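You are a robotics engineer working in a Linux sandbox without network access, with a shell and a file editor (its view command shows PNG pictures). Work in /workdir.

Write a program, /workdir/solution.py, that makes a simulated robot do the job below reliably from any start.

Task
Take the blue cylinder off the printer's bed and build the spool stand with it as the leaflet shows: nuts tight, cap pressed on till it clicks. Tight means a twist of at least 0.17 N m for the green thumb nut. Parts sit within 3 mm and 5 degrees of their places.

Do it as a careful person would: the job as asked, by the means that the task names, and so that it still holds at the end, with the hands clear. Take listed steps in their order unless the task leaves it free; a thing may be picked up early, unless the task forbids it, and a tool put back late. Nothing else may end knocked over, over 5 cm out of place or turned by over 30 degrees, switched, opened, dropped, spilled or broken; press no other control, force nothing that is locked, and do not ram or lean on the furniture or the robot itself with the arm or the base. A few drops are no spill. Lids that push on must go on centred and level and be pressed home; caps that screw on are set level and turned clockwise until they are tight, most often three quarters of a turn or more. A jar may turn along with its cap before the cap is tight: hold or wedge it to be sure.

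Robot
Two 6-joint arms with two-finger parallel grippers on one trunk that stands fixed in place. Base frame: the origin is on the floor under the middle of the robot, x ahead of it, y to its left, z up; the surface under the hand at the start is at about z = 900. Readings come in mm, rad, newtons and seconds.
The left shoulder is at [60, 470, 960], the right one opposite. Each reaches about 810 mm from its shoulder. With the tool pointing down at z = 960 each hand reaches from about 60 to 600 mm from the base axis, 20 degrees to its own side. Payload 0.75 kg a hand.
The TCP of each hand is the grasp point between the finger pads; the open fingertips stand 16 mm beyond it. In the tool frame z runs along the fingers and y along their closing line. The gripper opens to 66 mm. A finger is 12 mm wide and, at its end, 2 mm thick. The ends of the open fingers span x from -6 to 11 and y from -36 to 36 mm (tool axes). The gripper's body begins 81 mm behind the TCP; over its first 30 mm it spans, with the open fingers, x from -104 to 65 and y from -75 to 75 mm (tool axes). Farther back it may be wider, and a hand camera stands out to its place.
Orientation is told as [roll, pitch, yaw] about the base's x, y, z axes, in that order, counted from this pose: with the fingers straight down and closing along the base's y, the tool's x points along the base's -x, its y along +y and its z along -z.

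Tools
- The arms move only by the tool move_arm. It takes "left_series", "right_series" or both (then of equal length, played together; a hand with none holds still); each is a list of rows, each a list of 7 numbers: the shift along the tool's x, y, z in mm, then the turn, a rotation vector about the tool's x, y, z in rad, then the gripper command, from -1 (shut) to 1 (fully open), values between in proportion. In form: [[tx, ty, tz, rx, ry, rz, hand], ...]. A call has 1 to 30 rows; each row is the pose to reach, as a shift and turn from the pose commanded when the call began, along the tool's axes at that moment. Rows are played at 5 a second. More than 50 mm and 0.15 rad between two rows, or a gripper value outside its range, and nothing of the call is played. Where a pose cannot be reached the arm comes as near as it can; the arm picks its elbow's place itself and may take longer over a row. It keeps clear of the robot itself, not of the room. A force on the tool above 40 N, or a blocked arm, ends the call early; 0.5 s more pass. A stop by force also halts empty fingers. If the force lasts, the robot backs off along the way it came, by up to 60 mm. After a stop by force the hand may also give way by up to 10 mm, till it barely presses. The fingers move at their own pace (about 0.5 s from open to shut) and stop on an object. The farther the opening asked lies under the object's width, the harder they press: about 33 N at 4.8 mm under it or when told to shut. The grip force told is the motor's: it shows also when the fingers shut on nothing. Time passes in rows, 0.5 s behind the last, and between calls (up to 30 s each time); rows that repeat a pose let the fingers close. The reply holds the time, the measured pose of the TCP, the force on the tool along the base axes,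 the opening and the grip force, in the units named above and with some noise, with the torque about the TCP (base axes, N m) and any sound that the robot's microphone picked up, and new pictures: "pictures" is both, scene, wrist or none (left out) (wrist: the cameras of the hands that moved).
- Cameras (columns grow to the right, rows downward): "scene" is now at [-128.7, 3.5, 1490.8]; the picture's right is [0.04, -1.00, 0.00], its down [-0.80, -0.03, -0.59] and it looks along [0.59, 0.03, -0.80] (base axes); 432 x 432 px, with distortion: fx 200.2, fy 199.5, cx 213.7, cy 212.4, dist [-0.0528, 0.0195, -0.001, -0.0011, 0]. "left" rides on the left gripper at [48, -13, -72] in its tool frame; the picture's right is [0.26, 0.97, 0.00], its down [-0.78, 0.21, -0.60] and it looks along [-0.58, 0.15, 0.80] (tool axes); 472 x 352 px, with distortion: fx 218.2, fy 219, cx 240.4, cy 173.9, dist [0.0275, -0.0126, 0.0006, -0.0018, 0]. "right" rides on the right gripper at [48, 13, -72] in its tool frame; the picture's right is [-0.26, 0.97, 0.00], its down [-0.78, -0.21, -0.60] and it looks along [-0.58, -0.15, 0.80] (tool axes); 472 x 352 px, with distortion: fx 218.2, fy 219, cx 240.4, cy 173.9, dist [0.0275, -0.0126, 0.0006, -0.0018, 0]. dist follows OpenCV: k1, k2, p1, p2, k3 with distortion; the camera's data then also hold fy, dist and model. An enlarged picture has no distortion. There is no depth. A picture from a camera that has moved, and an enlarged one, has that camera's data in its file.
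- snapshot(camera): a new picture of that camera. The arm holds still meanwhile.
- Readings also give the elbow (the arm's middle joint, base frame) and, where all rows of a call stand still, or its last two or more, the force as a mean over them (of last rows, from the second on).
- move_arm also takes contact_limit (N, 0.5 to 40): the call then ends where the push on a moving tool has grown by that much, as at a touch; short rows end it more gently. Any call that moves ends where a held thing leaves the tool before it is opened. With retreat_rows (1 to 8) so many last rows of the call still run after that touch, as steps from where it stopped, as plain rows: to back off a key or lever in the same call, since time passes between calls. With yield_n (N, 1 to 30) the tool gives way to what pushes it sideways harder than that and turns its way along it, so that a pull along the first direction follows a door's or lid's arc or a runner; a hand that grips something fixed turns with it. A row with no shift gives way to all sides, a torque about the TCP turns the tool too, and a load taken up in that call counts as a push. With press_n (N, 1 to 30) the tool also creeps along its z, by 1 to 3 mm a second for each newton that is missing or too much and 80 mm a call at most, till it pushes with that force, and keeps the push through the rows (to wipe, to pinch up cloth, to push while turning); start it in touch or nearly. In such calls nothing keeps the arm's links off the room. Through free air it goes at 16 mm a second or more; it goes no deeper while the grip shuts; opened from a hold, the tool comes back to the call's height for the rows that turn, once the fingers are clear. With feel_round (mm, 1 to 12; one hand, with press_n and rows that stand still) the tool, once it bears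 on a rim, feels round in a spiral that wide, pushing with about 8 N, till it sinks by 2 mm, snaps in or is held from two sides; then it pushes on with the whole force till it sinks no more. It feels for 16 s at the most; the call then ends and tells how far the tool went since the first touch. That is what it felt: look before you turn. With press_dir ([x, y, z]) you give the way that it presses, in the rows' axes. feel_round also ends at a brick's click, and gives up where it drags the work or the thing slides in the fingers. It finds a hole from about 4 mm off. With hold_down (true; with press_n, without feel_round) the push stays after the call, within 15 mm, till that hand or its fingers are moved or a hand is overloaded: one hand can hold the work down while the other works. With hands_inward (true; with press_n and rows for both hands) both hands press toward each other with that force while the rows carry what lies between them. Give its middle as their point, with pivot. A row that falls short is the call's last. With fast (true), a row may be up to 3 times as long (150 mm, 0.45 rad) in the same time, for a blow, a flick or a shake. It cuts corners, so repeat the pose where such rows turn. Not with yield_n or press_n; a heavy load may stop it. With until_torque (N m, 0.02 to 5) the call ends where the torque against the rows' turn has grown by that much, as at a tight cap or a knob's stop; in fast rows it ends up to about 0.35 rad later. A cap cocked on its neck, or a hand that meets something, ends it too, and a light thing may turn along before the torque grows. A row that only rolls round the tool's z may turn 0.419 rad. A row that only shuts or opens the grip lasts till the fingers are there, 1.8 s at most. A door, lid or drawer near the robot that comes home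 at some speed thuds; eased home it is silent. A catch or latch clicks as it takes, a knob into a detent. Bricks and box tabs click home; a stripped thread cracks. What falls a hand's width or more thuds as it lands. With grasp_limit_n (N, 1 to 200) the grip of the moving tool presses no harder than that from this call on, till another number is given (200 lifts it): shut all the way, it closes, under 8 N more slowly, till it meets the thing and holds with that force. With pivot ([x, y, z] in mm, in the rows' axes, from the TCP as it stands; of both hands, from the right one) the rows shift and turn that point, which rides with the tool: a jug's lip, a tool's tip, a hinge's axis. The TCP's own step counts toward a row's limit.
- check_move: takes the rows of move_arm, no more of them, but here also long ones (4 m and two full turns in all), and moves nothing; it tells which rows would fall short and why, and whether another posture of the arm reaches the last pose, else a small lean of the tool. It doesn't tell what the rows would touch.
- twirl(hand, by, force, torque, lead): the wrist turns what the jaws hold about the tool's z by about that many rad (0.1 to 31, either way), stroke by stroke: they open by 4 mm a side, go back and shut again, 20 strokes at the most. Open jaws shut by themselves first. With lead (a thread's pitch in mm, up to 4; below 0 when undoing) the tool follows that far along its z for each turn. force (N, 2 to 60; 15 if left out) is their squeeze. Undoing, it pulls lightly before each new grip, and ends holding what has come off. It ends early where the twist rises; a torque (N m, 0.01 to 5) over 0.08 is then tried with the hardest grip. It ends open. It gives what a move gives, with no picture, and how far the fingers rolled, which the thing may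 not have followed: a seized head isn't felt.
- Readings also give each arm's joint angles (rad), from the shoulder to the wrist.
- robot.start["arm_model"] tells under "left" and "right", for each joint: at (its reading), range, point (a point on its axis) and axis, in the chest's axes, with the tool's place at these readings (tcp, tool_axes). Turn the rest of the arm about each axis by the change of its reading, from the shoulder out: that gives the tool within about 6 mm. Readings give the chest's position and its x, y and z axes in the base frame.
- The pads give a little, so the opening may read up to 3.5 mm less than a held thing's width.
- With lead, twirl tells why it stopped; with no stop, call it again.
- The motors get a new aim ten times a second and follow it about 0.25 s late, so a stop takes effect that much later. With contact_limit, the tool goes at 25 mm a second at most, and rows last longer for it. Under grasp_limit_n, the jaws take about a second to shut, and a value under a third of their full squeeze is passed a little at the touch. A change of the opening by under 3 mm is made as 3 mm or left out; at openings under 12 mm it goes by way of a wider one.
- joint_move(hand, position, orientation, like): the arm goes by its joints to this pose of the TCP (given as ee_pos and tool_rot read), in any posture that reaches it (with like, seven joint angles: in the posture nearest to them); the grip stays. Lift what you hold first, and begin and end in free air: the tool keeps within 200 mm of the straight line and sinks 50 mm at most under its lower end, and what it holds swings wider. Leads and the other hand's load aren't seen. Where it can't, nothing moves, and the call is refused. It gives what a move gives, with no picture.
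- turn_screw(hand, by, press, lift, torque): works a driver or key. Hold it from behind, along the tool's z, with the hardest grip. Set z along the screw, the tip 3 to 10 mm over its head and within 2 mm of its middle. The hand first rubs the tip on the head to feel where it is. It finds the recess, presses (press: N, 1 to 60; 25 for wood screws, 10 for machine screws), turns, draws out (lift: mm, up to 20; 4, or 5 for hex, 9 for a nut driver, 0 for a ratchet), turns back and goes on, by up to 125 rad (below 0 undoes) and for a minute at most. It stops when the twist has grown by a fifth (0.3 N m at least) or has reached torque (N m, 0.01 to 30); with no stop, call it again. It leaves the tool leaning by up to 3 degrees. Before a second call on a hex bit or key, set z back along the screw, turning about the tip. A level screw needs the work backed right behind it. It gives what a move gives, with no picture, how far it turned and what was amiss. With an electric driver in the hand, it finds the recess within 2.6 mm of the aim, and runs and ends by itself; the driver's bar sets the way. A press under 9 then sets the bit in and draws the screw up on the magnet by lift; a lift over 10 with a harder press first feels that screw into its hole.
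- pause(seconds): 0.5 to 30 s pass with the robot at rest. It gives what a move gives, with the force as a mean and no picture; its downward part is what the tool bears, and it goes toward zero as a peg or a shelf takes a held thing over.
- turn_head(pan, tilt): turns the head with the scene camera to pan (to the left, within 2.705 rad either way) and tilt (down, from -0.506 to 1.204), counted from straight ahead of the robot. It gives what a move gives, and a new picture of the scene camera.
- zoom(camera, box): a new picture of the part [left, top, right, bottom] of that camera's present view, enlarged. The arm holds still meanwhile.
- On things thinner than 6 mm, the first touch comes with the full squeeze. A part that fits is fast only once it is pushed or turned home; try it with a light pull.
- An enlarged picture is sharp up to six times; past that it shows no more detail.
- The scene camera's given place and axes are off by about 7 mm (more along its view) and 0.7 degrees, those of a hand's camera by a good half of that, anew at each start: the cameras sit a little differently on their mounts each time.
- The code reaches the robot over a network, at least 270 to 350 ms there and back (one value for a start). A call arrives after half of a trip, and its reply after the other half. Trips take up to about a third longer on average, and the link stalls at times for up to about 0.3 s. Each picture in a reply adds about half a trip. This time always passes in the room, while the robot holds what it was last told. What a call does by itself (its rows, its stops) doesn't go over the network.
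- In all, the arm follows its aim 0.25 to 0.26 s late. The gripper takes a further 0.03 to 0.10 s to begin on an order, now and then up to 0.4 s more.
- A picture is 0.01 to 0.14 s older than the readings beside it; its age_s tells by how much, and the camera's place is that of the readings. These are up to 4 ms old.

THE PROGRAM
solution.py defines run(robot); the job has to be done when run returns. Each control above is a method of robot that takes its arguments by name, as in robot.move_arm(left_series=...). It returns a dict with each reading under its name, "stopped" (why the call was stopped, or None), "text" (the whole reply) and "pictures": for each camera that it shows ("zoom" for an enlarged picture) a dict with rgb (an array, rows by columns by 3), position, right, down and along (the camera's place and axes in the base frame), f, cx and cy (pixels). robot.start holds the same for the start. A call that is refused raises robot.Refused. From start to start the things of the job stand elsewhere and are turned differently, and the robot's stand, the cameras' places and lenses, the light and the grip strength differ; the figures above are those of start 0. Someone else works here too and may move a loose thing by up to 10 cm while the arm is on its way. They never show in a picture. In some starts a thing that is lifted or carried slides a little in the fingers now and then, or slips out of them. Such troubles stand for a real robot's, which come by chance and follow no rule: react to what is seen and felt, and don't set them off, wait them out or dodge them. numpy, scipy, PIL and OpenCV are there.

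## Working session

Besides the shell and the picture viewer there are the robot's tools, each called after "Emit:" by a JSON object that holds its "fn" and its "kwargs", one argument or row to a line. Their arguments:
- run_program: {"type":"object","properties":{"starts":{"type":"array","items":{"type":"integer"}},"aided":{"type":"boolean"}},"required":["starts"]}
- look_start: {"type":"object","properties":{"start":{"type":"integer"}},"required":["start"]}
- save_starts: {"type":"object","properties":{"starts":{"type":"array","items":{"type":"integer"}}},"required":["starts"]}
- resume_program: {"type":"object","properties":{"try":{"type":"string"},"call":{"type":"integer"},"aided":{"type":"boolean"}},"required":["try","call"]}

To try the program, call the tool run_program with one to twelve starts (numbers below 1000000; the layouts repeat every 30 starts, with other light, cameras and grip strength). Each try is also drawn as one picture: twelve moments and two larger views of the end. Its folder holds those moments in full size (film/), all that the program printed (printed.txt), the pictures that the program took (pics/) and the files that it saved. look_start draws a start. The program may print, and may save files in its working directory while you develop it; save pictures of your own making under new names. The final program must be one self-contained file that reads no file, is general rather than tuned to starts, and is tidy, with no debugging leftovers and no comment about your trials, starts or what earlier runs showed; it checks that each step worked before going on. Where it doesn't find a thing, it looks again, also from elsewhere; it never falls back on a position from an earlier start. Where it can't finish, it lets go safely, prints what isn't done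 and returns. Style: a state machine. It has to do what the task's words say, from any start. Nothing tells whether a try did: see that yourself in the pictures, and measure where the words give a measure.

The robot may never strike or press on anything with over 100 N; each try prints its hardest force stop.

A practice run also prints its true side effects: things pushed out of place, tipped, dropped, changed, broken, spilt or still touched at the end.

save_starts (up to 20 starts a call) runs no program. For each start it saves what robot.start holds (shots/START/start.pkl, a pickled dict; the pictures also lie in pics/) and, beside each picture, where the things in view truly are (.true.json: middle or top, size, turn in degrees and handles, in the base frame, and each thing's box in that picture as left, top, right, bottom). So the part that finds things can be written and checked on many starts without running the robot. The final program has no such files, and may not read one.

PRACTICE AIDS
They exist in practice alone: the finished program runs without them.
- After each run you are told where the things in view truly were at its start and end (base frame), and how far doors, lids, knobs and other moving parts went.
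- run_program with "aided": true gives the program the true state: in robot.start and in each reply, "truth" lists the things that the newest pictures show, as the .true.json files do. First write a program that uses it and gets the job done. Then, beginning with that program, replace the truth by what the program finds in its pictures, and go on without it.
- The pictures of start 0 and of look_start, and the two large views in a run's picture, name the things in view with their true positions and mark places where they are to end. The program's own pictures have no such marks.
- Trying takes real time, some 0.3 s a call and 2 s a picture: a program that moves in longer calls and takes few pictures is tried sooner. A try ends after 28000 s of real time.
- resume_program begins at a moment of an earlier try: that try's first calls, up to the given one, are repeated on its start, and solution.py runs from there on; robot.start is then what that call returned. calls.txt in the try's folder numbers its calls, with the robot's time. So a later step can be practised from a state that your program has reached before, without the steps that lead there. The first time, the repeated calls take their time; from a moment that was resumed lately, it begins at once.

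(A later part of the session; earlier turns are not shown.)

Emit:
{"fn": "run_program", "kwargs": {
  "starts": [101,107,2,6,11,13,14,9,10,25,28,29],
  "aided": true
}}

```text
start 101: the program ran to its end; ended at 891 s after 374 calls; force stops 0; side effects: none; picture: runs/029_start101/film.png
truly, at the start (base frame, mm): spool stand base middle [415.0, 70.0, 931.0], turned -90.0 degrees; blue cylinder middle [766.0, -291.0, 1061.0], turned -100.0 degrees; cone clamp middle [531.0, -218.0, 925.0], turned 166.0 degrees; platter bearing middle [315.0, 249.0, 906.0], turned -174.0 degrees; spool platter middle [432.0, 269.0, 926.0], turned 66.0 degrees; green thumb nut middle [357.0, -118.0, 907.0], turned -63.0 degrees; green thumb nut middle [518.0, 112.0, 907.0], turned -30.0 degrees; end cap middle [510.0, 51.0, 910.0], turned 10.0 degrees; open glue pot middle [570.0, 35.0, 909.0], turned -90.0 degrees; foam glue dabber middle [615.0, -25.0, 925.0]; sponge middle [635.0, 145.0, 916.0]; sanding block middle [605.0, 290.0, 915.0], turned -32.0 degrees
truly, at the end (base frame, mm): spool stand base middle [414.0, 70.0, 931.0], turned -90.0 degrees; blue cylinder middle [415.0, 70.0, 982.0], turned -67.0 degrees; cone clamp middle [414.0, 70.0, 939.0], turned -90.0 degrees; platter bearing middle [415.0, 70.0, 970.0], turned -164.0 degrees; spool platter middle [414.0, 70.0, 1002.0], turned -7.0 degrees; green thumb nut middle [414.0, 132.0, 953.0], turned -86.0 degrees; green thumb nut middle [414.0, 8.0, 953.0], turned -12.0 degrees; end cap middle [415.0, 70.0, 1046.0], turned 64.0 degrees; support scrap middle [546.0, -629.0, 905.0], turned 30.0 degrees; memory stick middle [600.0, -658.0, 930.0], turned -90.0 degrees; memory stick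 middle [600.0, -692.0, 930.0], turned -90.0 degrees; stick rack middle [600.0, -675.0, 907.0], turned -90.0 degrees; printer purge button middle [669.0, -585.0, 1052.0], slid to -0.0 (shut 0.0, open 2.0); printer stop button middle [669.0, -585.0, 1024.0], slid to -0.0 (shut 0.0, open 2.0); printer heat button middle [669.0, -553.0, 1052.0], slid to -0.0 (shut 0.0, open 2.0); printer bed out button middle [669.0, -553.0, 1024.0], slid to -0.0 (shut 0.0, open 2.0)
truly, parts that move: printer purge button slides from 0 (shut) to 2 (open) mm: -0 at the start, -0 to -0 on the way, -0 at the end; printer stop button slides from 0 (shut) to 2 (open) mm: -0 at the start, -0 to -0 on the way, -0 at the end; printer heat button slides from 0 (shut) to 2 (open) mm: -0 at the start, -0 to -0 on the way, -0 at the end; printer bed out button slides from 0 (shut) to 2 (open) mm: -0 at the start, -0 to -0 on the way, -0 at the end; printer print button slides from 0 (shut) to 2 (open) mm: -0 at the start, -0 to -0 on the way, -0 at the end; laptop lid turns from 0 (shut) to 135 (open) degrees: 123 at the start, 123 to 123 on the way, 123 at the end; cable chain slides from 0 (shut) to 52 (open) mm: 0 at the start, 0 to 0 on the way, 0 at the end; print bed slides from 0 (shut) to 150 (open) mm: 150 at the start, 150 to 150 on the way, 150 at the end
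first nut tight: it turns no further, and the wrist felt 0.23 N m
second nut tight: it turns no further, and the wrist felt 0.44 N m
[305] platter on the shaft: the left arm: stopped in row 5 (left hand): the held thing left the tool; the commanded pose is now the measured one
cap pressed on: it has clicked and gone down by 1.4 mm
The spool stand is built.
calls 374 cpu 55 real 1444

start 107: the program ran to its end; ended at 890 s after 379 calls; force stops 0; side effects: none; picture: runs/029_start107/film.png
truly, at the start (base frame, mm): spool stand base middle [510.0, 60.0, 931.0], turned -85.0 degrees; blue cylinder middle [800.0, -272.0, 1061.0], turned -96.0 degrees; cone clamp middle [550.0, -217.0, 925.0], turned -18.0 degrees; platter bearing middle [361.0, 28.0, 906.0], turned -118.0 degrees; spool platter middle [502.0, 248.0, 926.0], turned -80.0 degrees; green thumb nut middle [342.0, -133.0, 907.0], turned -52.0 degrees; green thumb nut middle [382.0, 180.0, 907.0], turned -115.0 degrees; end cap middle [395.0, 294.0, 910.0], turned 105.0 degrees; open glue pot middle [620.0, 35.0, 909.0], turned -90.0 degrees; sanding block middle [655.0, 290.0, 915.0], turned -32.0 degrees; spool stand leaflet middle [440.0, 556.0, 1033.0], turned -83.0 degrees; sponge middle [685.0, 145.0, 916.0]; foam glue dabber middle [665.0, -25.0, 925.0]
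truly, at the end (base frame, mm): spool stand base middle [508.0, 59.0, 931.0], turned -85.0 degrees; blue cylinder middle [508.0, 59.0, 982.0], turned -58.0 degrees; cone clamp middle [508.0, 59.0, 939.0], turned 95.0 degrees; platter bearing middle [508.0, 59.0, 970.0], turned -104.0 degrees; spool platter middle [508.0, 59.0, 1002.0], turned -130.0 degrees; green thumb nut middle [513.0, -3.0, 953.0], turned -94.0 degrees; green thumb nut middle [503.0, 121.0, 953.0], turned -149.0 degrees; end cap middle [508.0, 59.0, 1046.0], turned -14.0 degrees; support scrap middle [596.0, -629.0, 905.0], turned 30.0 degrees; memory stick middle [650.0, -658.0, 930.0], turned -90.0 degrees; memory stick middle [650.0, -692.0, 930.0], turned -90.0 degrees; stick rack middle [650.0, -675.0, 907.0], turned -90.0 degrees
truly, parts that move: laptop lid turns from 0 (shut) to 135 (open) degrees: 123 at the start, 123 to 123 on the way, 123 at the end; cable chain slides from 0 (shut) to 52 (open) mm: 0 at the start, 0 to 0 on the way, 0 at the end; print bed slides from 0 (shut) to 150 (open) mm: 150 at the start, 150 to 150 on the way, 150 at the end; printer gantry slides from 0 (shut) to 162 (open) mm: 0 at the start, 0 to 0 on the way, 0 at the end; printer print button slides from 0 (shut) to 2 (open) mm: -0 at the start, -0 to -0 on the way, -0 at the end; printer home button slides from 0 (shut) to 2 (open) mm: -0 at the start, -0 to -0 on the way, -0 at the end; print head slides from 0 (shut) to 100 (open) mm: 0 at the start, 0 to 0 on the way, 0 at the end; printer unload button slides from 0 (shut) to 2 (open) mm: -0 at the start, -0 to -0 on the way, -0 at the end
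first nut tight: it turns no further, and the wrist felt 0.31 N m
second nut tight: it turns no further, and the wrist felt 0.39 N m
cap pressed on: it has clicked and gone down by 1.1 mm
The spool stand is built.
calls 379 cpu 47 real 1455

start 2: the program ran to its end; ended at 802 s after 363 calls; force stops 0; side effects: none; picture: runs/029_start2/film.png
truly, at the start (base frame, mm): spool stand base middle [415.0, -80.0, 931.0], turned -90.0 degrees; blue cylinder middle [737.0, -421.0, 1061.0], turned -103.0 degrees; cone clamp middle [440.0, -380.0, 925.0], turned -45.0 degrees; platter bearing middle [335.0, -230.0, 906.0], turned -141.0 degrees; spool platter middle [404.0, 116.0, 926.0], turned -126.0 degrees; green thumb nut middle [511.0, -196.0, 907.0], turned 130.0 degrees; green thumb nut middle [306.0, -133.0, 907.0], turned 103.0 degrees; end cap middle [285.0, 6.0, 910.0], turned -25.0 degrees; spool stand leaflet middle [385.0, 423.0, 1033.0], turned -91.0 degrees; foam glue dabber middle [615.0, -175.0, 925.0]; open glue pot middle [570.0, -115.0, 909.0], turned -90.0 degrees; cable chain middle [705.0, -363.0, 1229.0], slid to 0.0 (shut 0.0, open 52.0); printed base plate middle [630.0, 300.0, 909.0], turned -86.0 degrees
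truly, at the end (base frame, mm): spool stand base middle [414.0, -81.0, 931.0], turned -90.0 degrees; blue cylinder middle [414.0, -81.0, 982.0], turned -58.0 degrees; cone clamp middle [414.0, -81.0, 939.0], turned -89.0 degrees; spool platter middle [414.0, -82.0, 1002.0], turned -145.0 degrees; green thumb nut middle [414.0, -143.0, 953.0], turned 87.0 degrees; green thumb nut middle [413.0, -19.0, 953.0], turned 81.0 degrees; end cap middle [414.0, -81.0, 1046.0], turned -41.0 degrees; support scrap middle [546.0, -779.0, 905.0], turned 30.0 degrees; printer print button middle [669.0, -671.0, 1052.0], slid to -0.0 (shut 0.0, open 2.0); memory stick middle [600.0, -808.0, 930.0], turned -90.0 degrees; printer heat button middle [669.0, -703.0, 1052.0], slid to -0.0 (shut 0.0, open 2.0); printer home button middle [669.0, -671.0, 1024.0], slid to -0.0 (shut 0.0, open 2.0); printer purge button middle [669.0, -735.0, 1052.0], slid to -0.0 (shut 0.0, open 2.0); printer bed out button middle [669.0, -703.0, 1024.0], slid to -0.0 (shut 0.0, open 2.0); printer stop button middle [669.0, -735.0, 1024.0], slid to -0.0 (shut 0.0, open 2.0); printer unload button middle [669.0, -671.0, 997.0], slid to -0.0 (shut 0.0, open 2.0)
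truly, parts that move: cable chain slides from 0 (shut) to 52 (open) mm: 0 at the start, 0 to 0 on the way, 0 at the end; printer print button slides from 0 (shut) to 2 (open) mm: -0 at the start, -0 to -0 on the way, -0 at the end; printer heat button slides from 0 (shut) to 2 (open) mm: -0 at the start, -0 to -0 on the way, -0 at the end; printer home button slides from 0 (shut) to 2 (open) mm: -0 at the start, -0 to -0 on the way, -0 at the end; printer purge button slides from 0 (shut) to 2 (open) mm: -0 at the start, -0 to -0 on the way, -0 at the end; printer bed out button slides from 0 (shut) to 2 (open) mm: -0 at the start, -0 to -0 on the way, -0 at the end; printer unload button slides from 0 (shut) to 2 (open) mm: -0 at the start, -0 to -0 on the way, -0 at the end; printer stop button slides from 0 (shut) to 2 (open) mm: -0 at the start, -0 to -0 on the way, -0 at the end
first nut tight: it turns no further, and the wrist felt 0.39 N m
second nut tight: it turns no further, and the wrist felt 0.33 N m
cap pressed on: it has clicked and gone down by 1.4 mm
The spool stand is built.
calls 363 cpu 47 real 1357

start 6: the program ran to its end; ended at 822 s after 377 calls; force stops 0; side effects: none; picture: runs/029_start6/film.png
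truly, at the start (base frame, mm): spool stand base middle [397.0, -124.0, 931.0], turned -80.0 degrees; blue cylinder middle [720.0, -394.0, 1061.0], turned -48.0 degrees; cone clamp middle [533.0, -365.0, 925.0], turned -144.0 degrees; platter bearing middle [349.0, -313.0, 906.0], turned 65.0 degrees; spool platter middle [457.0, 111.0, 926.0], turned 176.0 degrees; green thumb nut middle [306.0, 68.0, 907.0], turned 129.0 degrees; green thumb nut middle [535.0, -32.0, 907.0], turned -34.0 degrees; end cap middle [358.0, 160.0, 910.0], turned -146.0 degrees; foam glue dabber middle [615.0, -175.0, 925.0]; open glue pot middle [570.0, -115.0, 909.0], turned -90.0 degrees; cable chain middle [705.0, -363.0, 1229.0], slid to 0.0 (shut 0.0, open 52.0); spool stand leaflet middle [408.0, 417.0, 1033.0], turned -89.0 degrees; sanding block middle [605.0, 140.0, 915.0], turned -32.0 degrees; sponge middle [635.0, -5.0, 916.0]; print bed middle [747.0, -422.0, 984.0], slid to 150.0 (shut 0.0, open 150.0)
truly, at the end (base frame, mm): spool stand base middle [394.0, -125.0, 931.0], turned -80.0 degrees; blue cylinder middle [394.0, -126.0, 982.0], turned -13.0 degrees; cone clamp middle [394.0, -125.0, 939.0], turned -80.0 degrees; spool platter middle [394.0, -126.0, 1002.0], turned 167.0 degrees; green thumb nut middle [383.0, -64.0, 953.0], turned 93.0 degrees; green thumb nut middle [405.0, -186.0, 953.0], turned -79.0 degrees; end cap middle [394.0, -126.0, 1046.0], turned -165.0 degrees; support scrap middle [546.0, -779.0, 905.0], turned 30.0 degrees; printer print button middle [669.0, -671.0, 1052.0], slid to -0.0 (shut 0.0, open 2.0); memory stick middle [600.0, -808.0, 930.0], turned -90.0 degrees; printer heat button middle [669.0, -703.0, 1052.0], slid to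 -0.0 (shut 0.0, open 2.0); printer home button middle [669.0, -671.0, 1024.0], slid to -0.0 (shut 0.0, open 2.0); printer purge button middle [669.0, -735.0, 1052.0], slid to -0.0 (shut 0.0, open 2.0); printer bed out button middle [669.0, -703.0, 1024.0], slid to -0.0 (shut 0.0, open 2.0); printer stop button middle [669.0, -735.0, 1024.0], slid to -0.0 (shut 0.0, open 2.0); printer unload button middle [669.0, -671.0, 997.0], slid to -0.0 (shut 0.0, open 2.0)
truly, parts that move: cable chain slides from 0 (shut) to 52 (open) mm: 0 at the start, 0 to 0 on the way, 0 at the end; print bed slides from 0 (shut) to 150 (open) mm: 150 at the start, 150 to 150 on the way, 150 at the end; printer heat button slides from 0 (shut) to 2 (open) mm: -0 at the start, -0 to -0 on the way, -0 at the end; printer home button slides from 0 (shut) to 2 (open) mm: -0 at the start, -0 to -0 on the way, -0 at the end; printer bed out button slides from 0 (shut) to 2 (open) mm: -0 at the start, -0 to -0 on the way, -0 at the end; printer stop button slides from 0 (shut) to 2 (open) mm: -0 at the start, -0 to -0 on the way, -0 at the end; printer load button slides from 0 (shut) to 2 (open) mm: -0 at the start, -0 to -0 on the way, -0 at the end; printer print button slides from 0 (shut) to 2 (open) mm: -0 at the start, -0 to -0 on the way, -0 at the end
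first nut tight: it turns no further, and the wrist felt 0.52 N m
second nut tight: it turns no further, and the wrist felt 0.41 N m
cap pressed on: it has clicked and gone down by 1.2 mm
The spool stand is built.
calls 377 cpu 49 real 1416

start 11: the program ran to its end; ended at 884 s after 372 calls; force stops 0; side effects: none; picture: runs/029_start11/film.png
truly, at the start (base frame, mm): spool stand base middle [415.0, 70.0, 931.0], turned -90.0 degrees; blue cylinder middle [766.0, -291.0, 1061.0], turned -100.0 degrees; cone clamp middle [531.0, -218.0, 925.0], turned 166.0 degrees; platter bearing middle [315.0, 249.0, 906.0], turned -174.0 degrees; spool platter middle [432.0, 269.0, 926.0], turned 66.0 degrees; green thumb nut middle [357.0, -118.0, 907.0], turned -63.0 degrees; green thumb nut middle [518.0, 112.0, 907.0], turned -30.0 degrees; end cap middle [510.0, 51.0, 910.0], turned 10.0 degrees; open glue pot middle [570.0, 35.0, 909.0], turned -90.0 degrees; foam glue dabber middle [615.0, -25.0, 925.0]; sanding block middle [605.0, 290.0, 915.0], turned -32.0 degrees; sponge middle [635.0, 145.0, 916.0]; spool stand leaflet middle [400.0, 570.0, 1033.0], turned -90.0 degrees
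truly, at the end (base frame, mm): spool stand base middle [413.0, 69.0, 931.0], turned -91.0 degrees; blue cylinder middle [413.0, 69.0, 982.0], turned -71.0 degrees; cone clamp middle [413.0, 69.0, 939.0], turned -91.0 degrees; platter bearing middle [413.0, 69.0, 970.0], turned -172.0 degrees; spool platter middle [413.0, 69.0, 1002.0], turned 2.0 degrees; green thumb nut middle [412.0, 7.0, 953.0], turned -91.0 degrees; green thumb nut middle [414.0, 131.0, 953.0], turned -61.0 degrees; end cap middle [413.0, 69.0, 1046.0], turned 65.0 degrees; support scrap middle [546.0, -629.0, 905.0], turned 30.0 degrees; memory stick middle [600.0, -658.0, 930.0], turned -90.0 degrees; memory stick middle [600.0, -692.0, 930.0], turned -90.0 degrees; stick rack middle [600.0, -675.0, 907.0], turned -90.0 degrees; printer purge button middle [669.0, -585.0, 1052.0], slid to -0.0 (shut 0.0, open 2.0); printer stop button middle [669.0, -585.0, 1024.0], slid to -0.0 (shut 0.0, open 2.0); printer heat button middle [669.0, -553.0, 1052.0], slid to -0.0 (shut 0.0, open 2.0); printer bed out button middle [669.0, -553.0, 1024.0], slid to -0.0 (shut 0.0, open 2.0)
truly, parts that move: printer purge button slides from 0 (shut) to 2 (open) mm: -0 at the start, -0 to -0 on the way, -0 at the end; printer stop button slides from 0 (shut) to 2 (open) mm: -0 at the start, -0 to -0 on the way, -0 at the end; printer heat button slides from 0 (shut) to 2 (open) mm: -0 at the start, -0 to -0 on the way, -0 at the end; printer bed out button slides from 0 (shut) to 2 (open) mm: -0 at the start, -0 to -0 on the way, -0 at the end; printer print button slides from 0 (shut) to 2 (open) mm: -0 at the start, -0 to -0 on the way, -0 at the end; laptop lid turns from 0 (shut) to 135 (open) degrees: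 123 at the start, 123 to 123 on the way, 123 at the end; cable chain slides from 0 (shut) to 52 (open) mm: 0 at the start, 0 to 0 on the way, 0 at the end; print bed slides from 0 (shut) to 150 (open) mm: 150 at the start, 150 to 150 on the way, 150 at the end
[59] clamp on the studs: the part is no longer where it was
first nut tight: it turns no further, and the wrist felt 0.21 N m
second nut tight: it turns no further, and the wrist felt 0.20 N m
cap pressed on: it has clicked and gone down by 1.5 mm
The spool stand is built.
calls 372 cpu 59 real 1392

start 13: the program ran to its end; ended at 875 s after 392 calls; force stops 0; side effects: none; picture: runs/029_start13/film.png
truly, at the start (base frame, mm): spool stand base middle [407.0, 44.0, 931.0], turned -90.0 degrees; blue cylinder middle [736.0, -276.0, 1061.0], turned -90.0 degrees; cone clamp middle [431.0, -235.0, 925.0], turned 161.0 degrees; platter bearing middle [290.0, -15.0, 906.0], turned -167.0 degrees; spool platter middle [417.0, 243.0, 926.0], turned -66.0 degrees; green thumb nut middle [506.0, 102.0, 907.0], turned 131.0 degrees; green thumb nut middle [405.0, -94.0, 907.0], turned -156.0 degrees; end cap middle [304.0, 158.0, 910.0], turned -56.0 degrees; open glue pot middle [570.0, 35.0, 909.0], turned -90.0 degrees; foam glue dabber middle [615.0, -25.0, 925.0]; sponge middle [635.0, 145.0, 916.0]; sanding block middle [605.0, 290.0, 915.0], turned -32.0 degrees
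truly, at the end (base frame, mm): spool stand base middle [408.0, 43.0, 931.0], turned -89.0 degrees; blue cylinder middle [407.0, 43.0, 982.0], turned -49.0 degrees; cone clamp middle [408.0, 44.0, 939.0], turned -89.0 degrees; platter bearing middle [407.0, 43.0, 970.0], turned -153.0 degrees; spool platter middle [407.0, 43.0, 1002.0], turned -110.0 degrees; green thumb nut middle [406.0, 105.0, 953.0], turned 90.0 degrees; green thumb nut middle [409.0, -19.0, 953.0], turned 177.0 degrees; end cap middle [407.0, 43.0, 1046.0], turned -55.0 degrees; support scrap middle [546.0, -629.0, 905.0], turned 30.0 degrees; memory stick middle [600.0, -658.0, 930.0], turned -90.0 degrees; memory stick middle [600.0, -692.0, 930.0], turned -90.0 degrees; stick rack middle [600.0, -675.0, 907.0], turned -90.0 degrees; printer purge button middle [669.0, -585.0, 1052.0], slid to -0.0 (shut 0.0, open 2.0); printer stop button middle [669.0, -585.0, 1024.0], slid to -0.0 (shut 0.0, open 2.0); printer heat button middle [669.0, -553.0, 1052.0], slid to -0.0 (shut 0.0, open 2.0); printer bed out button middle [669.0, -553.0, 1024.0], slid to -0.0 (shut 0.0, open 2.0)
truly, parts that move: printer purge button slides from 0 (shut) to 2 (open) mm: -0 at the start, -0 to -0 on the way, -0 at the end; printer power switch turns from -12 (shut) to 12 (open) degrees: 12 at the start, 12 to 12 on the way, 12 at the end; printer stop button slides from 0 (shut) to 2 (open) mm: -0 at the start, -0 to -0 on the way, -0 at the end; printer heat button slides from 0 (shut) to 2 (open) mm: -0 at the start, -0 to -0 on the way, -0 at the end; printer bed out button slides from 0 (shut) to 2 (open) mm: -0 at the start, -0 to -0 on the way, -0 at the end; laptop lid turns from 0 (shut) to 135 (open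) degrees: 123 at the start, 123 to 123 on the way, 123 at the end; cable chain slides from 0 (shut) to 52 (open) mm: 0 at the start, 0 to 0 on the way, 0 at the end; print bed slides from 0 (shut) to 150 (open) mm: 150 at the start, 150 to 150 on the way, 150 at the end
[33] cylinder in the ring: the part is no longer where it was
[67] clamp on the studs: the part is no longer where it was
first nut tight: it turns no further, and the wrist felt 0.38 N m
second nut tight: it turns no further, and the wrist felt 0.31 N m
cap pressed on: it has clicked and gone down by 1.8 mm
The spool stand is built.
calls 392 cpu 56 real 1414

start 14: the program ran to its end; ended at 882 s after 376 calls; force stops 0; side effects: none; picture: runs/029_start14/film.png
truly, at the start (base frame, mm): spool stand base middle [399.0, -38.0, 931.0], turned 102.0 degrees; blue cylinder middle [751.0, -327.0, 1061.0], turned 5.0 degrees; cone clamp middle [461.0, -333.0, 925.0], turned 12.0 degrees; platter bearing middle [401.0, -211.0, 906.0], turned -138.0 degrees; spool platter middle [423.0, 151.0, 926.0], turned 169.0 degrees; green thumb nut middle [293.0, -47.0, 907.0], turned 157.0 degrees; green thumb nut middle [477.0, -192.0, 907.0], turned 60.0 degrees; end cap middle [296.0, 152.0, 910.0], turned 87.0 degrees; open glue pot middle [570.0, -65.0, 909.0], turned -90.0 degrees; sponge middle [635.0, 45.0, 916.0]; sanding block middle [605.0, 190.0, 915.0], turned -32.0 degrees; foam glue dabber middle [615.0, -125.0, 925.0]; cable chain middle [705.0, -313.0, 1229.0], slid to 0.0 (shut 0.0, open 52.0)
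truly, at the end (base frame, mm): spool stand base middle [400.0, -40.0, 931.0], turned 101.0 degrees; blue cylinder middle [400.0, -40.0, 982.0], turned 45.0 degrees; cone clamp middle [400.0, -39.0, 939.0], turned 101.0 degrees; platter bearing middle [400.0, -40.0, 970.0], turned -116.0 degrees; spool platter middle [400.0, -40.0, 1002.0], turned 119.0 degrees; green thumb nut middle [387.0, 21.0, 953.0], turned 129.0 degrees; green thumb nut middle [412.0, -100.0, 953.0], turned 31.0 degrees; end cap middle [400.0, -40.0, 1046.0], turned 65.0 degrees; support scrap middle [546.0, -729.0, 905.0], turned 30.0 degrees; memory stick middle [600.0, -758.0, 930.0], turned -90.0 degrees; memory stick middle [600.0, -792.0, 930.0], turned -90.0 degrees; printer purge button middle [669.0, -685.0, 1052.0], slid to -0.0 (shut 0.0, open 2.0); stick rack middle [600.0, -775.0, 907.0], turned -90.0 degrees; printer bed out button middle [669.0, -653.0, 1024.0], slid to -0.0 (shut 0.0, open 2.0); printer power switch middle [667.0, -628.0, 959.0], turned to 12.0 degrees (shut -12.0, open 12.0)
truly, parts that move: cable chain slides from 0 (shut) to 52 (open) mm: 0 at the start, 0 to 0 on the way, 0 at the end; printer purge button slides from 0 (shut) to 2 (open) mm: -0 at the start, -0 to -0 on the way, -0 at the end; printer bed out button slides from 0 (shut) to 2 (open) mm: -0 at the start, -0 to -0 on the way, -0 at the end; printer heat button slides from 0 (shut) to 2 (open) mm: -0 at the start, -0 to -0 on the way, -0 at the end; printer print button slides from 0 (shut) to 2 (open) mm: -0 at the start, -0 to -0 on the way, -0 at the end; printer power switch turns from -12 (shut) to 12 (open) degrees: 12 at the start, 12 to 12 on the way, 12 at the end; laptop lid turns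 from 0 (shut) to 135 (open) degrees: 123 at the start, 123 to 123 on the way, 123 at the end; printer load button slides from 0 (shut) to 2 (open) mm: -0 at the start, -0 to -0 on the way, -0 at the end
[91] first nut tight: the part is no longer where it was
first nut tight: it turns no further, and the wrist felt 0.37 N m
second nut tight: it turns no further, and the wrist felt 0.38 N m
cap pressed on: it has clicked and gone down by 1.1 mm
The spool stand is built.
calls 376 cpu 52 real 1470

start 9: the program ran to its end; ended at 807 s after 356 calls; force stops 0; side effects: none; picture: runs/029_start9/film.png
truly, at the start (base frame, mm): spool stand base middle [396.0, 13.0, 931.0], turned -85.0 degrees; blue cylinder middle [696.0, -358.0, 1061.0], turned 158.0 degrees; cone clamp middle [475.0, -214.0, 925.0], turned -85.0 degrees; platter bearing middle [331.0, -183.0, 906.0], turned 9.0 degrees; spool platter middle [401.0, 186.0, 926.0], turned 92.0 degrees; green thumb nut middle [394.0, -118.0, 907.0], turned -169.0 degrees; green thumb nut middle [286.0, -81.0, 907.0], turned 173.0 degrees; end cap middle [298.0, 184.0, 910.0], turned 101.0 degrees; open glue pot middle [570.0, -15.0, 909.0], turned -90.0 degrees; foam glue dabber middle [615.0, -75.0, 925.0]; sanding block middle [605.0, 240.0, 915.0], turned -32.0 degrees; sponge middle [635.0, 95.0, 916.0]; spool stand leaflet middle [399.0, 520.0, 1033.0], turned -87.0 degrees
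truly, at the end (base frame, mm): spool stand base middle [396.0, 13.0, 931.0], turned -84.0 degrees; blue cylinder middle [395.0, 13.0, 982.0], turned -155.0 degrees; cone clamp middle [396.0, 13.0, 939.0], turned -83.0 degrees; platter bearing middle [396.0, 13.0, 970.0], turned 18.0 degrees; spool platter middle [395.0, 13.0, 1002.0], turned 70.0 degrees; green thumb nut middle [403.0, -49.0, 953.0], turned 152.0 degrees; green thumb nut middle [389.0, 74.0, 953.0], turned 160.0 degrees; end cap middle [395.0, 13.0, 1046.0], turned 99.0 degrees; support scrap middle [546.0, -679.0, 905.0], turned 30.0 degrees; memory stick middle [600.0, -708.0, 930.0], turned -90.0 degrees; memory stick middle [600.0, -742.0, 930.0], turned -90.0 degrees; stick rack middle [600.0, -725.0, 907.0], turned -90.0 degrees; printer purge button middle [669.0, -635.0, 1052.0], slid to -0.0 (shut 0.0, open 2.0); printer heat button middle [669.0, -603.0, 1052.0], slid to -0.0 (shut 0.0, open 2.0); printer stop button middle [669.0, -635.0, 1024.0], slid to -0.0 (shut 0.0, open 2.0); printer bed out button middle [669.0, -603.0, 1024.0], slid to -0.0 (shut 0.0, open 2.0)
truly, parts that move: printer purge button slides from 0 (shut) to 2 (open) mm: -0 at the start, -0 to -0 on the way, -0 at the end; printer heat button slides from 0 (shut) to 2 (open) mm: -0 at the start, -0 to -0 on the way, -0 at the end; printer stop button slides from 0 (shut) to 2 (open) mm: -0 at the start, -0 to -0 on the way, -0 at the end; printer bed out button slides from 0 (shut) to 2 (open) mm: -0 at the start, -0 to -0 on the way, -0 at the end; printer print button slides from 0 (shut) to 2 (open) mm: -0 at the start, -0 to -0 on the way, -0 at the end; laptop lid turns from 0 (shut) to 135 (open) degrees: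 123 at the start, 123 to 123 on the way, 123 at the end; cable chain slides from 0 (shut) to 52 (open) mm: 0 at the start, 0 to 0 on the way, 0 at the end; print bed slides from 0 (shut) to 150 (open) mm: 150 at the start, 150 to 150 on the way, 150 at the end
first nut tight: it turns no further, and the wrist felt 0.20 N m
second nut tight: it turns no further, and the wrist felt 0.22 N m
cap pressed on: it has clicked and gone down by 1.2 mm
The spool stand is built.
calls 356 cpu 48 real 1364

start 10: the program ran to its end; ended at 853 s after 384 calls; force stops 0; side effects: none; picture: runs/029_start10/film.png
truly, at the start (base frame, mm): spool stand base middle [440.0, 25.0, 931.0], turned -95.0 degrees; blue cylinder middle [772.0, -298.0, 1061.0], turned 114.0 degrees; cone clamp middle [473.0, -298.0, 925.0], turned 159.0 degrees; platter bearing middle [309.0, -188.0, 906.0], turned -107.0 degrees; spool platter middle [453.0, 217.0, 926.0], turned 169.0 degrees; green thumb nut middle [304.0, 186.0, 907.0], turned 53.0 degrees; green thumb nut middle [518.0, -106.0, 907.0], turned 62.0 degrees; end cap middle [297.0, 106.0, 910.0], turned 158.0 degrees; open glue pot middle [570.0, -15.0, 909.0], turned -90.0 degrees; foam glue dabber middle [615.0, -75.0, 925.0]; sanding block middle [605.0, 240.0, 915.0], turned -32.0 degrees; sponge middle [635.0, 95.0, 916.0]; cable chain middle [705.0, -263.0, 1229.0], slid to 0.0 (shut 0.0, open 52.0); spool stand leaflet middle [372.0, 511.0, 1033.0], turned -92.0 degrees
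truly, at the end (base frame, mm): spool stand base middle [440.0, 25.0, 931.0], turned -94.0 degrees; blue cylinder middle [440.0, 25.0, 982.0], turned 153.0 degrees; cone clamp middle [440.0, 25.0, 939.0], turned -95.0 degrees; spool platter middle [440.0, 25.0, 1002.0], turned 109.0 degrees; green thumb nut middle [445.0, 87.0, 953.0], turned 23.0 degrees; green thumb nut middle [436.0, -37.0, 953.0], turned 38.0 degrees; end cap middle [440.0, 25.0, 1046.0], turned 172.0 degrees; support scrap middle [546.0, -679.0, 905.0], turned 30.0 degrees; memory stick middle [600.0, -708.0, 930.0], turned -90.0 degrees; memory stick middle [600.0, -742.0, 930.0], turned -90.0 degrees; stick rack middle [600.0, -725.0, 907.0], turned -90.0 degrees
truly, parts that move: cable chain slides from 0 (shut) to 52 (open) mm: 0 at the start, 0 to 0 on the way, 0 at the end; printer purge button slides from 0 (shut) to 2 (open) mm: -0 at the start, -0 to -0 on the way, -0 at the end; printer heat button slides from 0 (shut) to 2 (open) mm: -0 at the start, -0 to -0 on the way, -0 at the end; printer stop button slides from 0 (shut) to 2 (open) mm: -0 at the start, -0 to -0 on the way, -0 at the end; printer bed out button slides from 0 (shut) to 2 (open) mm: -0 at the start, -0 to -0 on the way, -0 at the end; printer load button slides from 0 (shut) to 2 (open) mm: -0 at the start, -0 to -0 on the way, -0 at the end; laptop lid turns from 0 (shut) to 135 (open) degrees: 123 at the start, 123 to 123 on the way, 123 at the end; print bed slides from 0 (shut) to 150 (open) mm: 150 at the start, 150 to 150 on the way, 150 at the end
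first nut tight: it turns no further, and the wrist felt 0.21 N m
second nut tight: it turns no further, and the wrist felt 0.28 N m
cap pressed on: it has clicked and gone down by 1.8 mm
The spool stand is built.
calls 384 cpu 50 real 1523

start 25: the program ran to its end; ended at 825 s after 382 calls; force stops 0; side effects: none; picture: runs/029_start25/film.png
truly, at the start (base frame, mm): spool stand base middle [426.0, -109.0, 931.0], turned -93.0 degrees; blue cylinder middle [778.0, -386.0, 1061.0], turned 86.0 degrees; cone clamp middle [497.0, -395.0, 925.0], turned -129.0 degrees; platter bearing middle [554.0, -249.0, 906.0], turned 17.0 degrees; spool platter middle [518.0, 119.0, 926.0], turned 92.0 degrees; green thumb nut middle [390.0, 124.0, 907.0], turned 8.0 degrees; green thumb nut middle [364.0, -277.0, 907.0], turned 29.0 degrees; end cap middle [547.0, -103.0, 910.0], turned 136.0 degrees; spool stand leaflet middle [449.0, 407.0, 1033.0], turned -91.0 degrees; open glue pot middle [620.0, -115.0, 909.0], turned -90.0 degrees
truly, at the end (base frame, mm): spool stand base middle [424.0, -109.0, 931.0], turned -93.0 degrees; blue cylinder middle [424.0, -110.0, 982.0], turned 123.0 degrees; cone clamp middle [425.0, -110.0, 939.0], turned -93.0 degrees; spool platter middle [424.0, -110.0, 1002.0], turned 3.0 degrees; green thumb nut middle [427.0, -47.0, 953.0], turned -57.0 degrees; green thumb nut middle [421.0, -171.0, 953.0], turned 6.0 degrees; end cap middle [424.0, -110.0, 1046.0], turned 91.0 degrees; support scrap middle [596.0, -779.0, 905.0], turned 30.0 degrees
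truly, parts that move: laptop lid turns from 0 (shut) to 135 (open) degrees: 123 at the start, 123 to 123 on the way, 123 at the end; cable chain slides from 0 (shut) to 52 (open) mm: 0 at the start, 0 to 0 on the way, 0 at the end; print bed slides from 0 (shut) to 150 (open) mm: 150 at the start, 150 to 150 on the way, 150 at the end; printer gantry slides from 0 (shut) to 162 (open) mm: 0 at the start, 0 to 0 on the way, 0 at the end; print head slides from 0 (shut) to 100 (open) mm: 0 at the start, 0 to 0 on the way, 0 at the end; printer stop button slides from 0 (shut) to 2 (open) mm: -0 at the start, -0 to -0 on the way, -0 at the end; top bench drawer unit drawer slides from 0 (shut) to 445 (open) mm: 0 at the start, 0 to 0 on the way, 0 at the end; second bench drawer unit drawer slides from 0 (shut) to 445 (open) mm: 0 at the start, 0 to 0 on the way, 0 at the end
first nut tight: it turns no further, and the wrist felt 0.21 N m
second nut tight: it turns no further, and the wrist felt 0.33 N m
cap pressed on: it has clicked and gone down by 1.2 mm
The spool stand is built.
calls 382 cpu 48 real 1346

start 28: the program ran to its end; ended at 865 s after 373 calls; force stops 0; side effects: none; picture: runs/029_start28/film.png
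truly, at the start (base frame, mm): spool stand base middle [426.0, 67.0, 931.0], turned 102.0 degrees; blue cylinder middle [784.0, -220.0, 1061.0], turned 108.0 degrees; cone clamp middle [505.0, -232.0, 925.0], turned 72.0 degrees; platter bearing middle [280.0, 88.0, 906.0], turned 98.0 degrees; spool platter middle [450.0, 243.0, 926.0], turned -100.0 degrees; green thumb nut middle [327.0, 221.0, 907.0], turned 71.0 degrees; green thumb nut middle [371.0, -116.0, 907.0], turned -49.0 degrees; end cap middle [434.0, -106.0, 910.0], turned 57.0 degrees; open glue pot middle [570.0, 35.0, 909.0], turned -90.0 degrees; foam glue dabber middle [615.0, -25.0, 925.0]; sponge middle [635.0, 145.0, 916.0]; sanding block middle [605.0, 290.0, 915.0], turned -32.0 degrees
truly, at the end (base frame, mm): spool stand base middle [424.0, 66.0, 931.0], turned 101.0 degrees; blue cylinder middle [424.0, 66.0, 982.0], turned 149.0 degrees; cone clamp middle [424.0, 66.0, 939.0], turned 101.0 degrees; platter bearing middle [424.0, 66.0, 970.0], turned 115.0 degrees; spool platter middle [424.0, 66.0, 1002.0], turned -152.0 degrees; green thumb nut middle [412.0, 127.0, 953.0], turned 34.0 degrees; green thumb nut middle [436.0, 5.0, 953.0], turned -81.0 degrees; end cap middle [424.0, 66.0, 1046.0], turned 68.0 degrees; support scrap middle [546.0, -629.0, 905.0], turned 30.0 degrees; memory stick middle [600.0, -658.0, 930.0], turned -90.0 degrees; memory stick middle [600.0, -692.0, 930.0], turned -90.0 degrees; stick rack middle [600.0, -675.0, 907.0], turned -90.0 degrees; printer purge button middle [669.0, -585.0, 1052.0], slid to -0.0 (shut 0.0, open 2.0); printer stop button middle [669.0, -585.0, 1024.0], slid to -0.0 (shut 0.0, open 2.0); printer heat button middle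 [669.0, -553.0, 1052.0], slid to -0.0 (shut 0.0, open 2.0); printer bed out button middle [669.0, -553.0, 1024.0], slid to -0.0 (shut 0.0, open 2.0)
truly, parts that move: printer purge button slides from 0 (shut) to 2 (open) mm: -0 at the start, -0 to -0 on the way, -0 at the end; printer stop button slides from 0 (shut) to 2 (open) mm: -0 at the start, -0 to -0 on the way, -0 at the end; printer heat button slides from 0 (shut) to 2 (open) mm: -0 at the start, -0 to -0 on the way, -0 at the end; printer bed out button slides from 0 (shut) to 2 (open) mm: -0 at the start, -0 to -0 on the way, -0 at the end; laptop lid turns from 0 (shut) to 135 (open) degrees: 123 at the start, 123 to 123 on the way, 123 at the end; cable chain slides from 0 (shut) to 52 (open) mm: 0 at the start, 0 to 0 on the way, 0 at the end; print bed slides from 0 (shut) to 150 (open) mm: 150 at the start, 150 to 150 on the way, 150 at the end; printer gantry slides from 0 (shut) to 162 (open) mm: 0 at the start, 0 to 0 on the way, 0 at the end
first nut tight: it turns no further, and the wrist felt 0.38 N m
second nut tight: it turns no further, and the wrist felt 0.25 N m
cap pressed on: it has clicked and gone down by 1.7 mm
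The spool stand is built.
calls 373 cpu 50 real 1443

start 29: the program ran to its end; ended at 821 s after 371 calls; force stops 0; side effects: none; picture: runs/029_start29/film.png
truly, at the start (base frame, mm): spool stand base middle [434.0, 31.0, 931.0], turned 102.0 degrees; blue cylinder middle [749.0, -274.0, 1061.0], turned -75.0 degrees; cone clamp middle [535.0, -141.0, 925.0], turned -164.0 degrees; platter bearing middle [297.0, -100.0, 906.0], turned 102.0 degrees; spool platter middle [464.0, 215.0, 926.0], turned -85.0 degrees; green thumb nut middle [311.0, 42.0, 907.0], turned -162.0 degrees; green thumb nut middle [367.0, 257.0, 907.0], turned -147.0 degrees; end cap middle [353.0, 172.0, 910.0], turned -101.0 degrees; open glue pot middle [570.0, 35.0, 909.0], turned -90.0 degrees; foam glue dabber middle [615.0, -25.0, 925.0]; sanding block middle [605.0, 290.0, 915.0], turned -32.0 degrees; spool stand leaflet middle [377.0, 544.0, 1033.0], turned -86.0 degrees; sponge middle [635.0, 145.0, 916.0]
truly, at the end (base frame, mm): spool stand base middle [431.0, 30.0, 931.0], turned 101.0 degrees; blue cylinder middle [431.0, 30.0, 982.0], turned -39.0 degrees; cone clamp middle [431.0, 30.0, 939.0], turned -79.0 degrees; platter bearing middle [431.0, 30.0, 970.0], turned 115.0 degrees; spool platter middle [430.0, 30.0, 1002.0], turned -120.0 degrees; green thumb nut middle [420.0, 91.0, 953.0], turned 176.0 degrees; green thumb nut middle [443.0, -31.0, 953.0], turned 158.0 degrees; end cap middle [431.0, 30.0, 1046.0], turned -105.0 degrees; support scrap middle [546.0, -629.0, 905.0], turned 30.0 degrees; memory stick middle [600.0, -658.0, 930.0], turned -90.0 degrees; memory stick middle [600.0, -692.0, 930.0], turned -90.0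 degrees; stick rack middle [600.0, -675.0, 907.0], turned -90.0 degrees; printer purge button middle [669.0, -585.0, 1052.0], slid to -0.0 (shut 0.0, open 2.0); printer stop button middle [669.0, -585.0, 1024.0], slid to -0.0 (shut 0.0, open 2.0); printer heat button middle [669.0, -553.0, 1052.0], slid to -0.0 (shut 0.0, open 2.0); printer bed out button middle [669.0, -553.0, 1024.0], slid to -0.0 (shut 0.0, open 2.0)
truly, parts that move: printer purge button slides from 0 (shut) to 2 (open) mm: -0 at the start, -0 to -0 on the way, -0 at the end; printer stop button slides from 0 (shut) to 2 (open) mm: -0 at the start, -0 to -0 on the way, -0 at the end; printer heat button slides from 0 (shut) to 2 (open) mm: -0 at the start, -0 to -0 on the way, -0 at the end; printer bed out button slides from 0 (shut) to 2 (open) mm: -0 at the start, -0 to -0 on the way, -0 at the end; printer print button slides from 0 (shut) to 2 (open) mm: -0 at the start, -0 to -0 on the way, -0 at the end; laptop lid turns from 0 (shut) to 135 (open) degrees: 123 at the start, 123 to 123 on the way, 123 at the end; cable chain slides from 0 (shut) to 52 (open) mm: 0 at the start, 0 to 0 on the way, 0 at the end; print bed slides from 0 (shut) to 150 (open) mm: 150 at the start, 150 to 150 on the way, 150 at the end
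first nut tight: it turns no further, and the wrist felt 0.38 N m
second nut tight: it turns no further, and the wrist felt 0.20 N m
cap pressed on: it has clicked and gone down by 1.7 mm
The spool stand is built.
calls 371 cpu 48 real 1415
```

```bash
cd /workdir; python3 dev/nutyaw.py $(ls runs | grep ^029) | cut -c1-100; grep -n "SETBACK" -B14 -A6 runs/029_start13/trace.txt | cut -c1-200 | head -70
```

```text
029_start10 grip 30.9
   1 offset -19.0 3.0 first steps [127, 1, 128, 1, 130] tot 2193.0 1930(0.08) 1982(0.08) 2034(0.10) 
   -1 offset -30.0 -6.0 first steps [119, -1, 119, -1, 120] tot 2195.0 1916(0.06) 1969(0.07) 2024(0.
029_start101 grip 32.7
   -1 offset -32.0 -11.0 first steps [140, 138, 135, 138, 1] tot 2195.0 2064(0.03) 2117(0.09) 2171(0
   1 offset -22.0 5.0 first steps [113, 110, -1, 113, 1] tot 2196.0 2031(0.03) 2084(0.05) 2137(0.11)
029_start107 grip 34.1
   -1 offset -20.0 -1.0 first steps [1, 110, 114, 1, 114] tot 2196.0 2025(0.03) 2078(0.11) 2131(0.09
   1 offset -41.0 10.0 first steps [103, 1, 93, 91, 90] tot 2197.0 2013(-0.01) 2066(0.06) 2119(0.08)
029_start11 grip 23.8
   1 offset -19.0 0.0 first steps [111, -1, 114, 1, 115] tot 2194.0 2024(0.03) 2076(0.01) 2129(0.06)
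   -1 offset -31.0 -9.0 first steps [134, 140, 137, 140, 138] tot 2191.0 2069(0.02) 2121(0.06) 2175(
029_start13 grip 33.6
   1 offset -21.0 3.0 first steps [113, 112, 111, 1, 114] tot 2194.0 2139(0.03) 2178(0.11) 2192(0.42
   -1 offset -29.0 -11.0 first steps [129, 128, 137, 125, 1] tot 2192.0 2080(0.00) 2131(0.09) 2179(0
029_start14 grip 32.7
   1 offset -18.0 11.0 first steps [128, 129, 130, 129, 128] tot 2199.0 2197(-0.01) 2198(0.20) 2198(
   -1 offset -24.0 3.0 first steps [128, 128, 129, 1, 130] tot 2200.0 2188(0.09) 2198(0.35) 2198(0.4
029_start2 grip 29.8
   -1 offset -23.0 -1.0 first steps [115, 112, 110, 114, 117] tot 2193.0 2022(-0.00) 2077(0.02) 2130
   1 offset -16.0 7.0 first steps [135, 1, 138, 1, 137] tot 2195.0 2061(0.09) 2114(0.09) 2167(0.21) 
029_start25 grip 21.8
   1 offset -17.0 16.0 first steps [137, 137, 135, 138, 136] tot 2190.0 1920(0.13) 1973(0.08) 2026(0
   -1 offset -23.0 -2.0 first steps [95, 93, 92, 93, 95] tot 2190.0 1799(0.05) 1856(0.13) 1909(0.12)
029_start28 grip 33.6
   1 offset -50.0 -3.0 first steps [155, 155, 158, 1, 153] tot 2193.0 2006(-0.01) 2058(0.02) 2110(0.
   -1 offset -24.0 1.0 first steps [114, 111, 1, 110, 113] tot 2198.0 1915(0.09) 1966(0.04) 2018(0.1
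029_start29 grip 33.8
   1 offset -31.0 -10.0 first steps [139, 138, 139, 139, 134] tot 2193.0 2066(-0.00) 2118(0.03) 2164
   -1 offset -16.0 8.0 first steps [113, 117, 1, 112, 1] tot 2197.0 1917(0.08) 1970(0.07) 2023(0.12)
029_start6 grip 29.8
   -1 offset -21.0 -9.0 first steps [96, 97, 94, 1, 92] tot 2198.0 1815(0.05) 1869(0.16) 1922(0.12) 
   1 offset -58.0 -5.0 first steps [122, 121, 123, 121, 1] tot 2194.0 2048(0.10) 2102(0.11) 2155(0.1
029_start9 grip 34.0
   -1 offset -13.0 -10.0 first steps [144, 147, 150, 150, 1] tot 2193.0 2091(0.02) 2147(0.01) 2184(0
   1 offset -24.0 -3.0 first steps [113, 110, 113, 113, 113] tot 2195.0 2193(0.12) 2193(0.33) 2193(0
28-  23   53.9   see r base ok q0.85 s0.97 c45 e[ 4.5 -3.1  0.6] tilt0/0
29-  24   58.3   go r [ 315.9   34.4 1040.4] miss[-0.2 -1.2  5. ] dq[ -2 -11   3   4  -1  -6] F[ -4 -15  -7] Tz0.18 o66.0
30-  25   58.3   see r base ok q0.90 s0.96 c33 e[ 4.9 -2.7  0.6] tilt0/0
31-  26   62.4   go r [ 374.5  -12.9 1027.6] miss[-0.5  1.  -1.1] dq[ 3  1  2 -3 -4  3] F[ -8 -11  -4] Tz-0.03 o66.0
32-  27   62.4   see r base ok q0.86 s0.94 c46 e[ 5.4 -2.2  0.6] tilt0/0
33-  28   66.3   go r [ 440.5  -49.9 1040.5] miss[-0.2 -2.1  3.4] dq[ -3 -12  10   2  -3  -3] F[6 5 3] Tz0.03 o66.0
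34-  29   66.3   see r base ok q0.91 s0.89 c34 e[ 5.5 -2.2  0.6] tilt0/0
35-  30   70.7   go r [374.8 -13.1 988. ] miss[2.1 1.3 0.9] dq[-3  4 -7  3 -3 -4] F[1 2 5] Tz-0.08 o66.0
36-  31   70.7   see r base ok q0.88 s0.93 c37 e[ 5.  -2.4  0.6] tilt0/0
37-  31   70.7 STATE choose cylinder in the ring  real102
38-  31   70.7 STATE take cylinder in the ring right cylinder cost0.2 lean1.60 h92 hd0 sw0.00 real102
39-  32   75.3   go r [ 621.5 -314.  1081.4] miss[-0.1  1.   1.8] dq[ 3 -1 -2  7  0 -8] F[5 3 1] Tz-0.05 o50.0
40-  33   75.3   see r cylinder ok q0.72 s0.61 c31 e[-3.4 -6.4  0.1] tilt0/0
41-  33   75.3   see r cylinder ok q0.80 s0.61 c29 e[-3.4 -6.4  0.1] tilt0/0
42:  33   75.3 SETBACK the part is no longer where it was
43-  33   75.3 STATE recover cylinder in the ring  real108
44-  34   77.3   grip r 60.0 -> 59.8 0.1
45-  35   79.4   go r [ 572.8 -326.5 1081.6] miss[ 0.2  2.5 -0. ] dq[ 4  2 -3  0  2  2] F[10  4 -2] Tz-0.01 o59.8
46-  36   85.1   go r [ 264.5 -660.5 1116.7] miss[ 1.  -0.2 -3.1] dq[ 4  2  9 -3 -9  1] F[ 1  0 -3] Tz0.06 o59.8
47-  37   86.2 STATE choose cylinder in the ring  real116
48-  37   86.2 STATE take cylinder in the ring right cylinder cost0.1 lean1.60 h106 hd0 sw0.00 real117
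--
85-  60  128.5   grip r 42.2 -> 42.5 0.0
86-  61  130.5   go r [ 380.1   -1.5 1014.4] miss[-0.6  1.3  1.8] dq[ 2 -1 -4 -2  2 -2] F[ 5 10 -3] Tz-0.08 o42.5
87-  61  130.5 STATE check cylinder in the ring  real167
88-  63  130.5   see s base ok q0.82 s0.58 c33 e[ 4.3 -2.7  0.5] tilt0/0
89-  63  130.5   see r base ok q0.88 s0.07 c27 e[ 4.4 -2.4  0.5] tilt0/0
90-  63  130.5   see s cylinder ok q0.79 s0.82 c38 e[ 3.3 -3.1  2.2] tilt1/0
91-  63  130.5   see r cylinder ok q0.94 s0.55 c39 e[ 5.2 -3.1  0.2] tilt0/0
92-  63  130.5   see r cylinder ok q0.96 s0.55 c39 e[ 5.2 -3.1  0.2] tilt0/0
93-  63  130.5   see s cylinder ok q0.78 s0.83 c37 e[ 5.2 -3.1  0.2] tilt0/0
94-  63  130.5 STATE choose cylinder in the ring  real170
95-  63  130.5 STATE take clamp on the studs right clamp cost6.4 lean0.65 h28 hd0 sw0.00 real170
96-  64  138.5   go r [ 337.4 -194.2  979. ] miss[-2.2 -1.  -1.1] dq[ 5  0  5 -1  6 12] F[-4 -8 -1] Tz-0.22 o38.4
97-  65  138.5   see r clamp NO q0.00 s0.45 c3 e[-7.3 84.5  0. ] tilt0/0
98-  65  138.5   see r clamp NO q0.10 s0.53 c4 e[-7.3 84.5  0. ] tilt0/0
99:  67  138.5 SETBACK the part is no longer where it was
100-  67  138.5 STATE recover clamp on the studs  real183
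101-  68  144.6   grip r 48.4 -> 48.3 0.1
102-  69  146.7   go r [ 309.7 -178.1 1017.7] miss[ 0.8 -0.3  1.6] dq[-2 -5  1 -1 -4  1] F[ 1 -1 -6] Tz0.26 o48.3
103-  71  154.8   go r [ 264.5 -660.5 1116.7] miss[ 1.2 -0.4 -1. ] dq[ 3  3  1 -1 -4  7] F[ 1  0 -2] Tz0.0 o48.3
104-  72  155.9 STATE choose clamp on the studs  real195
105-  72  155.9 STATE search clamp on the studs  real195
```

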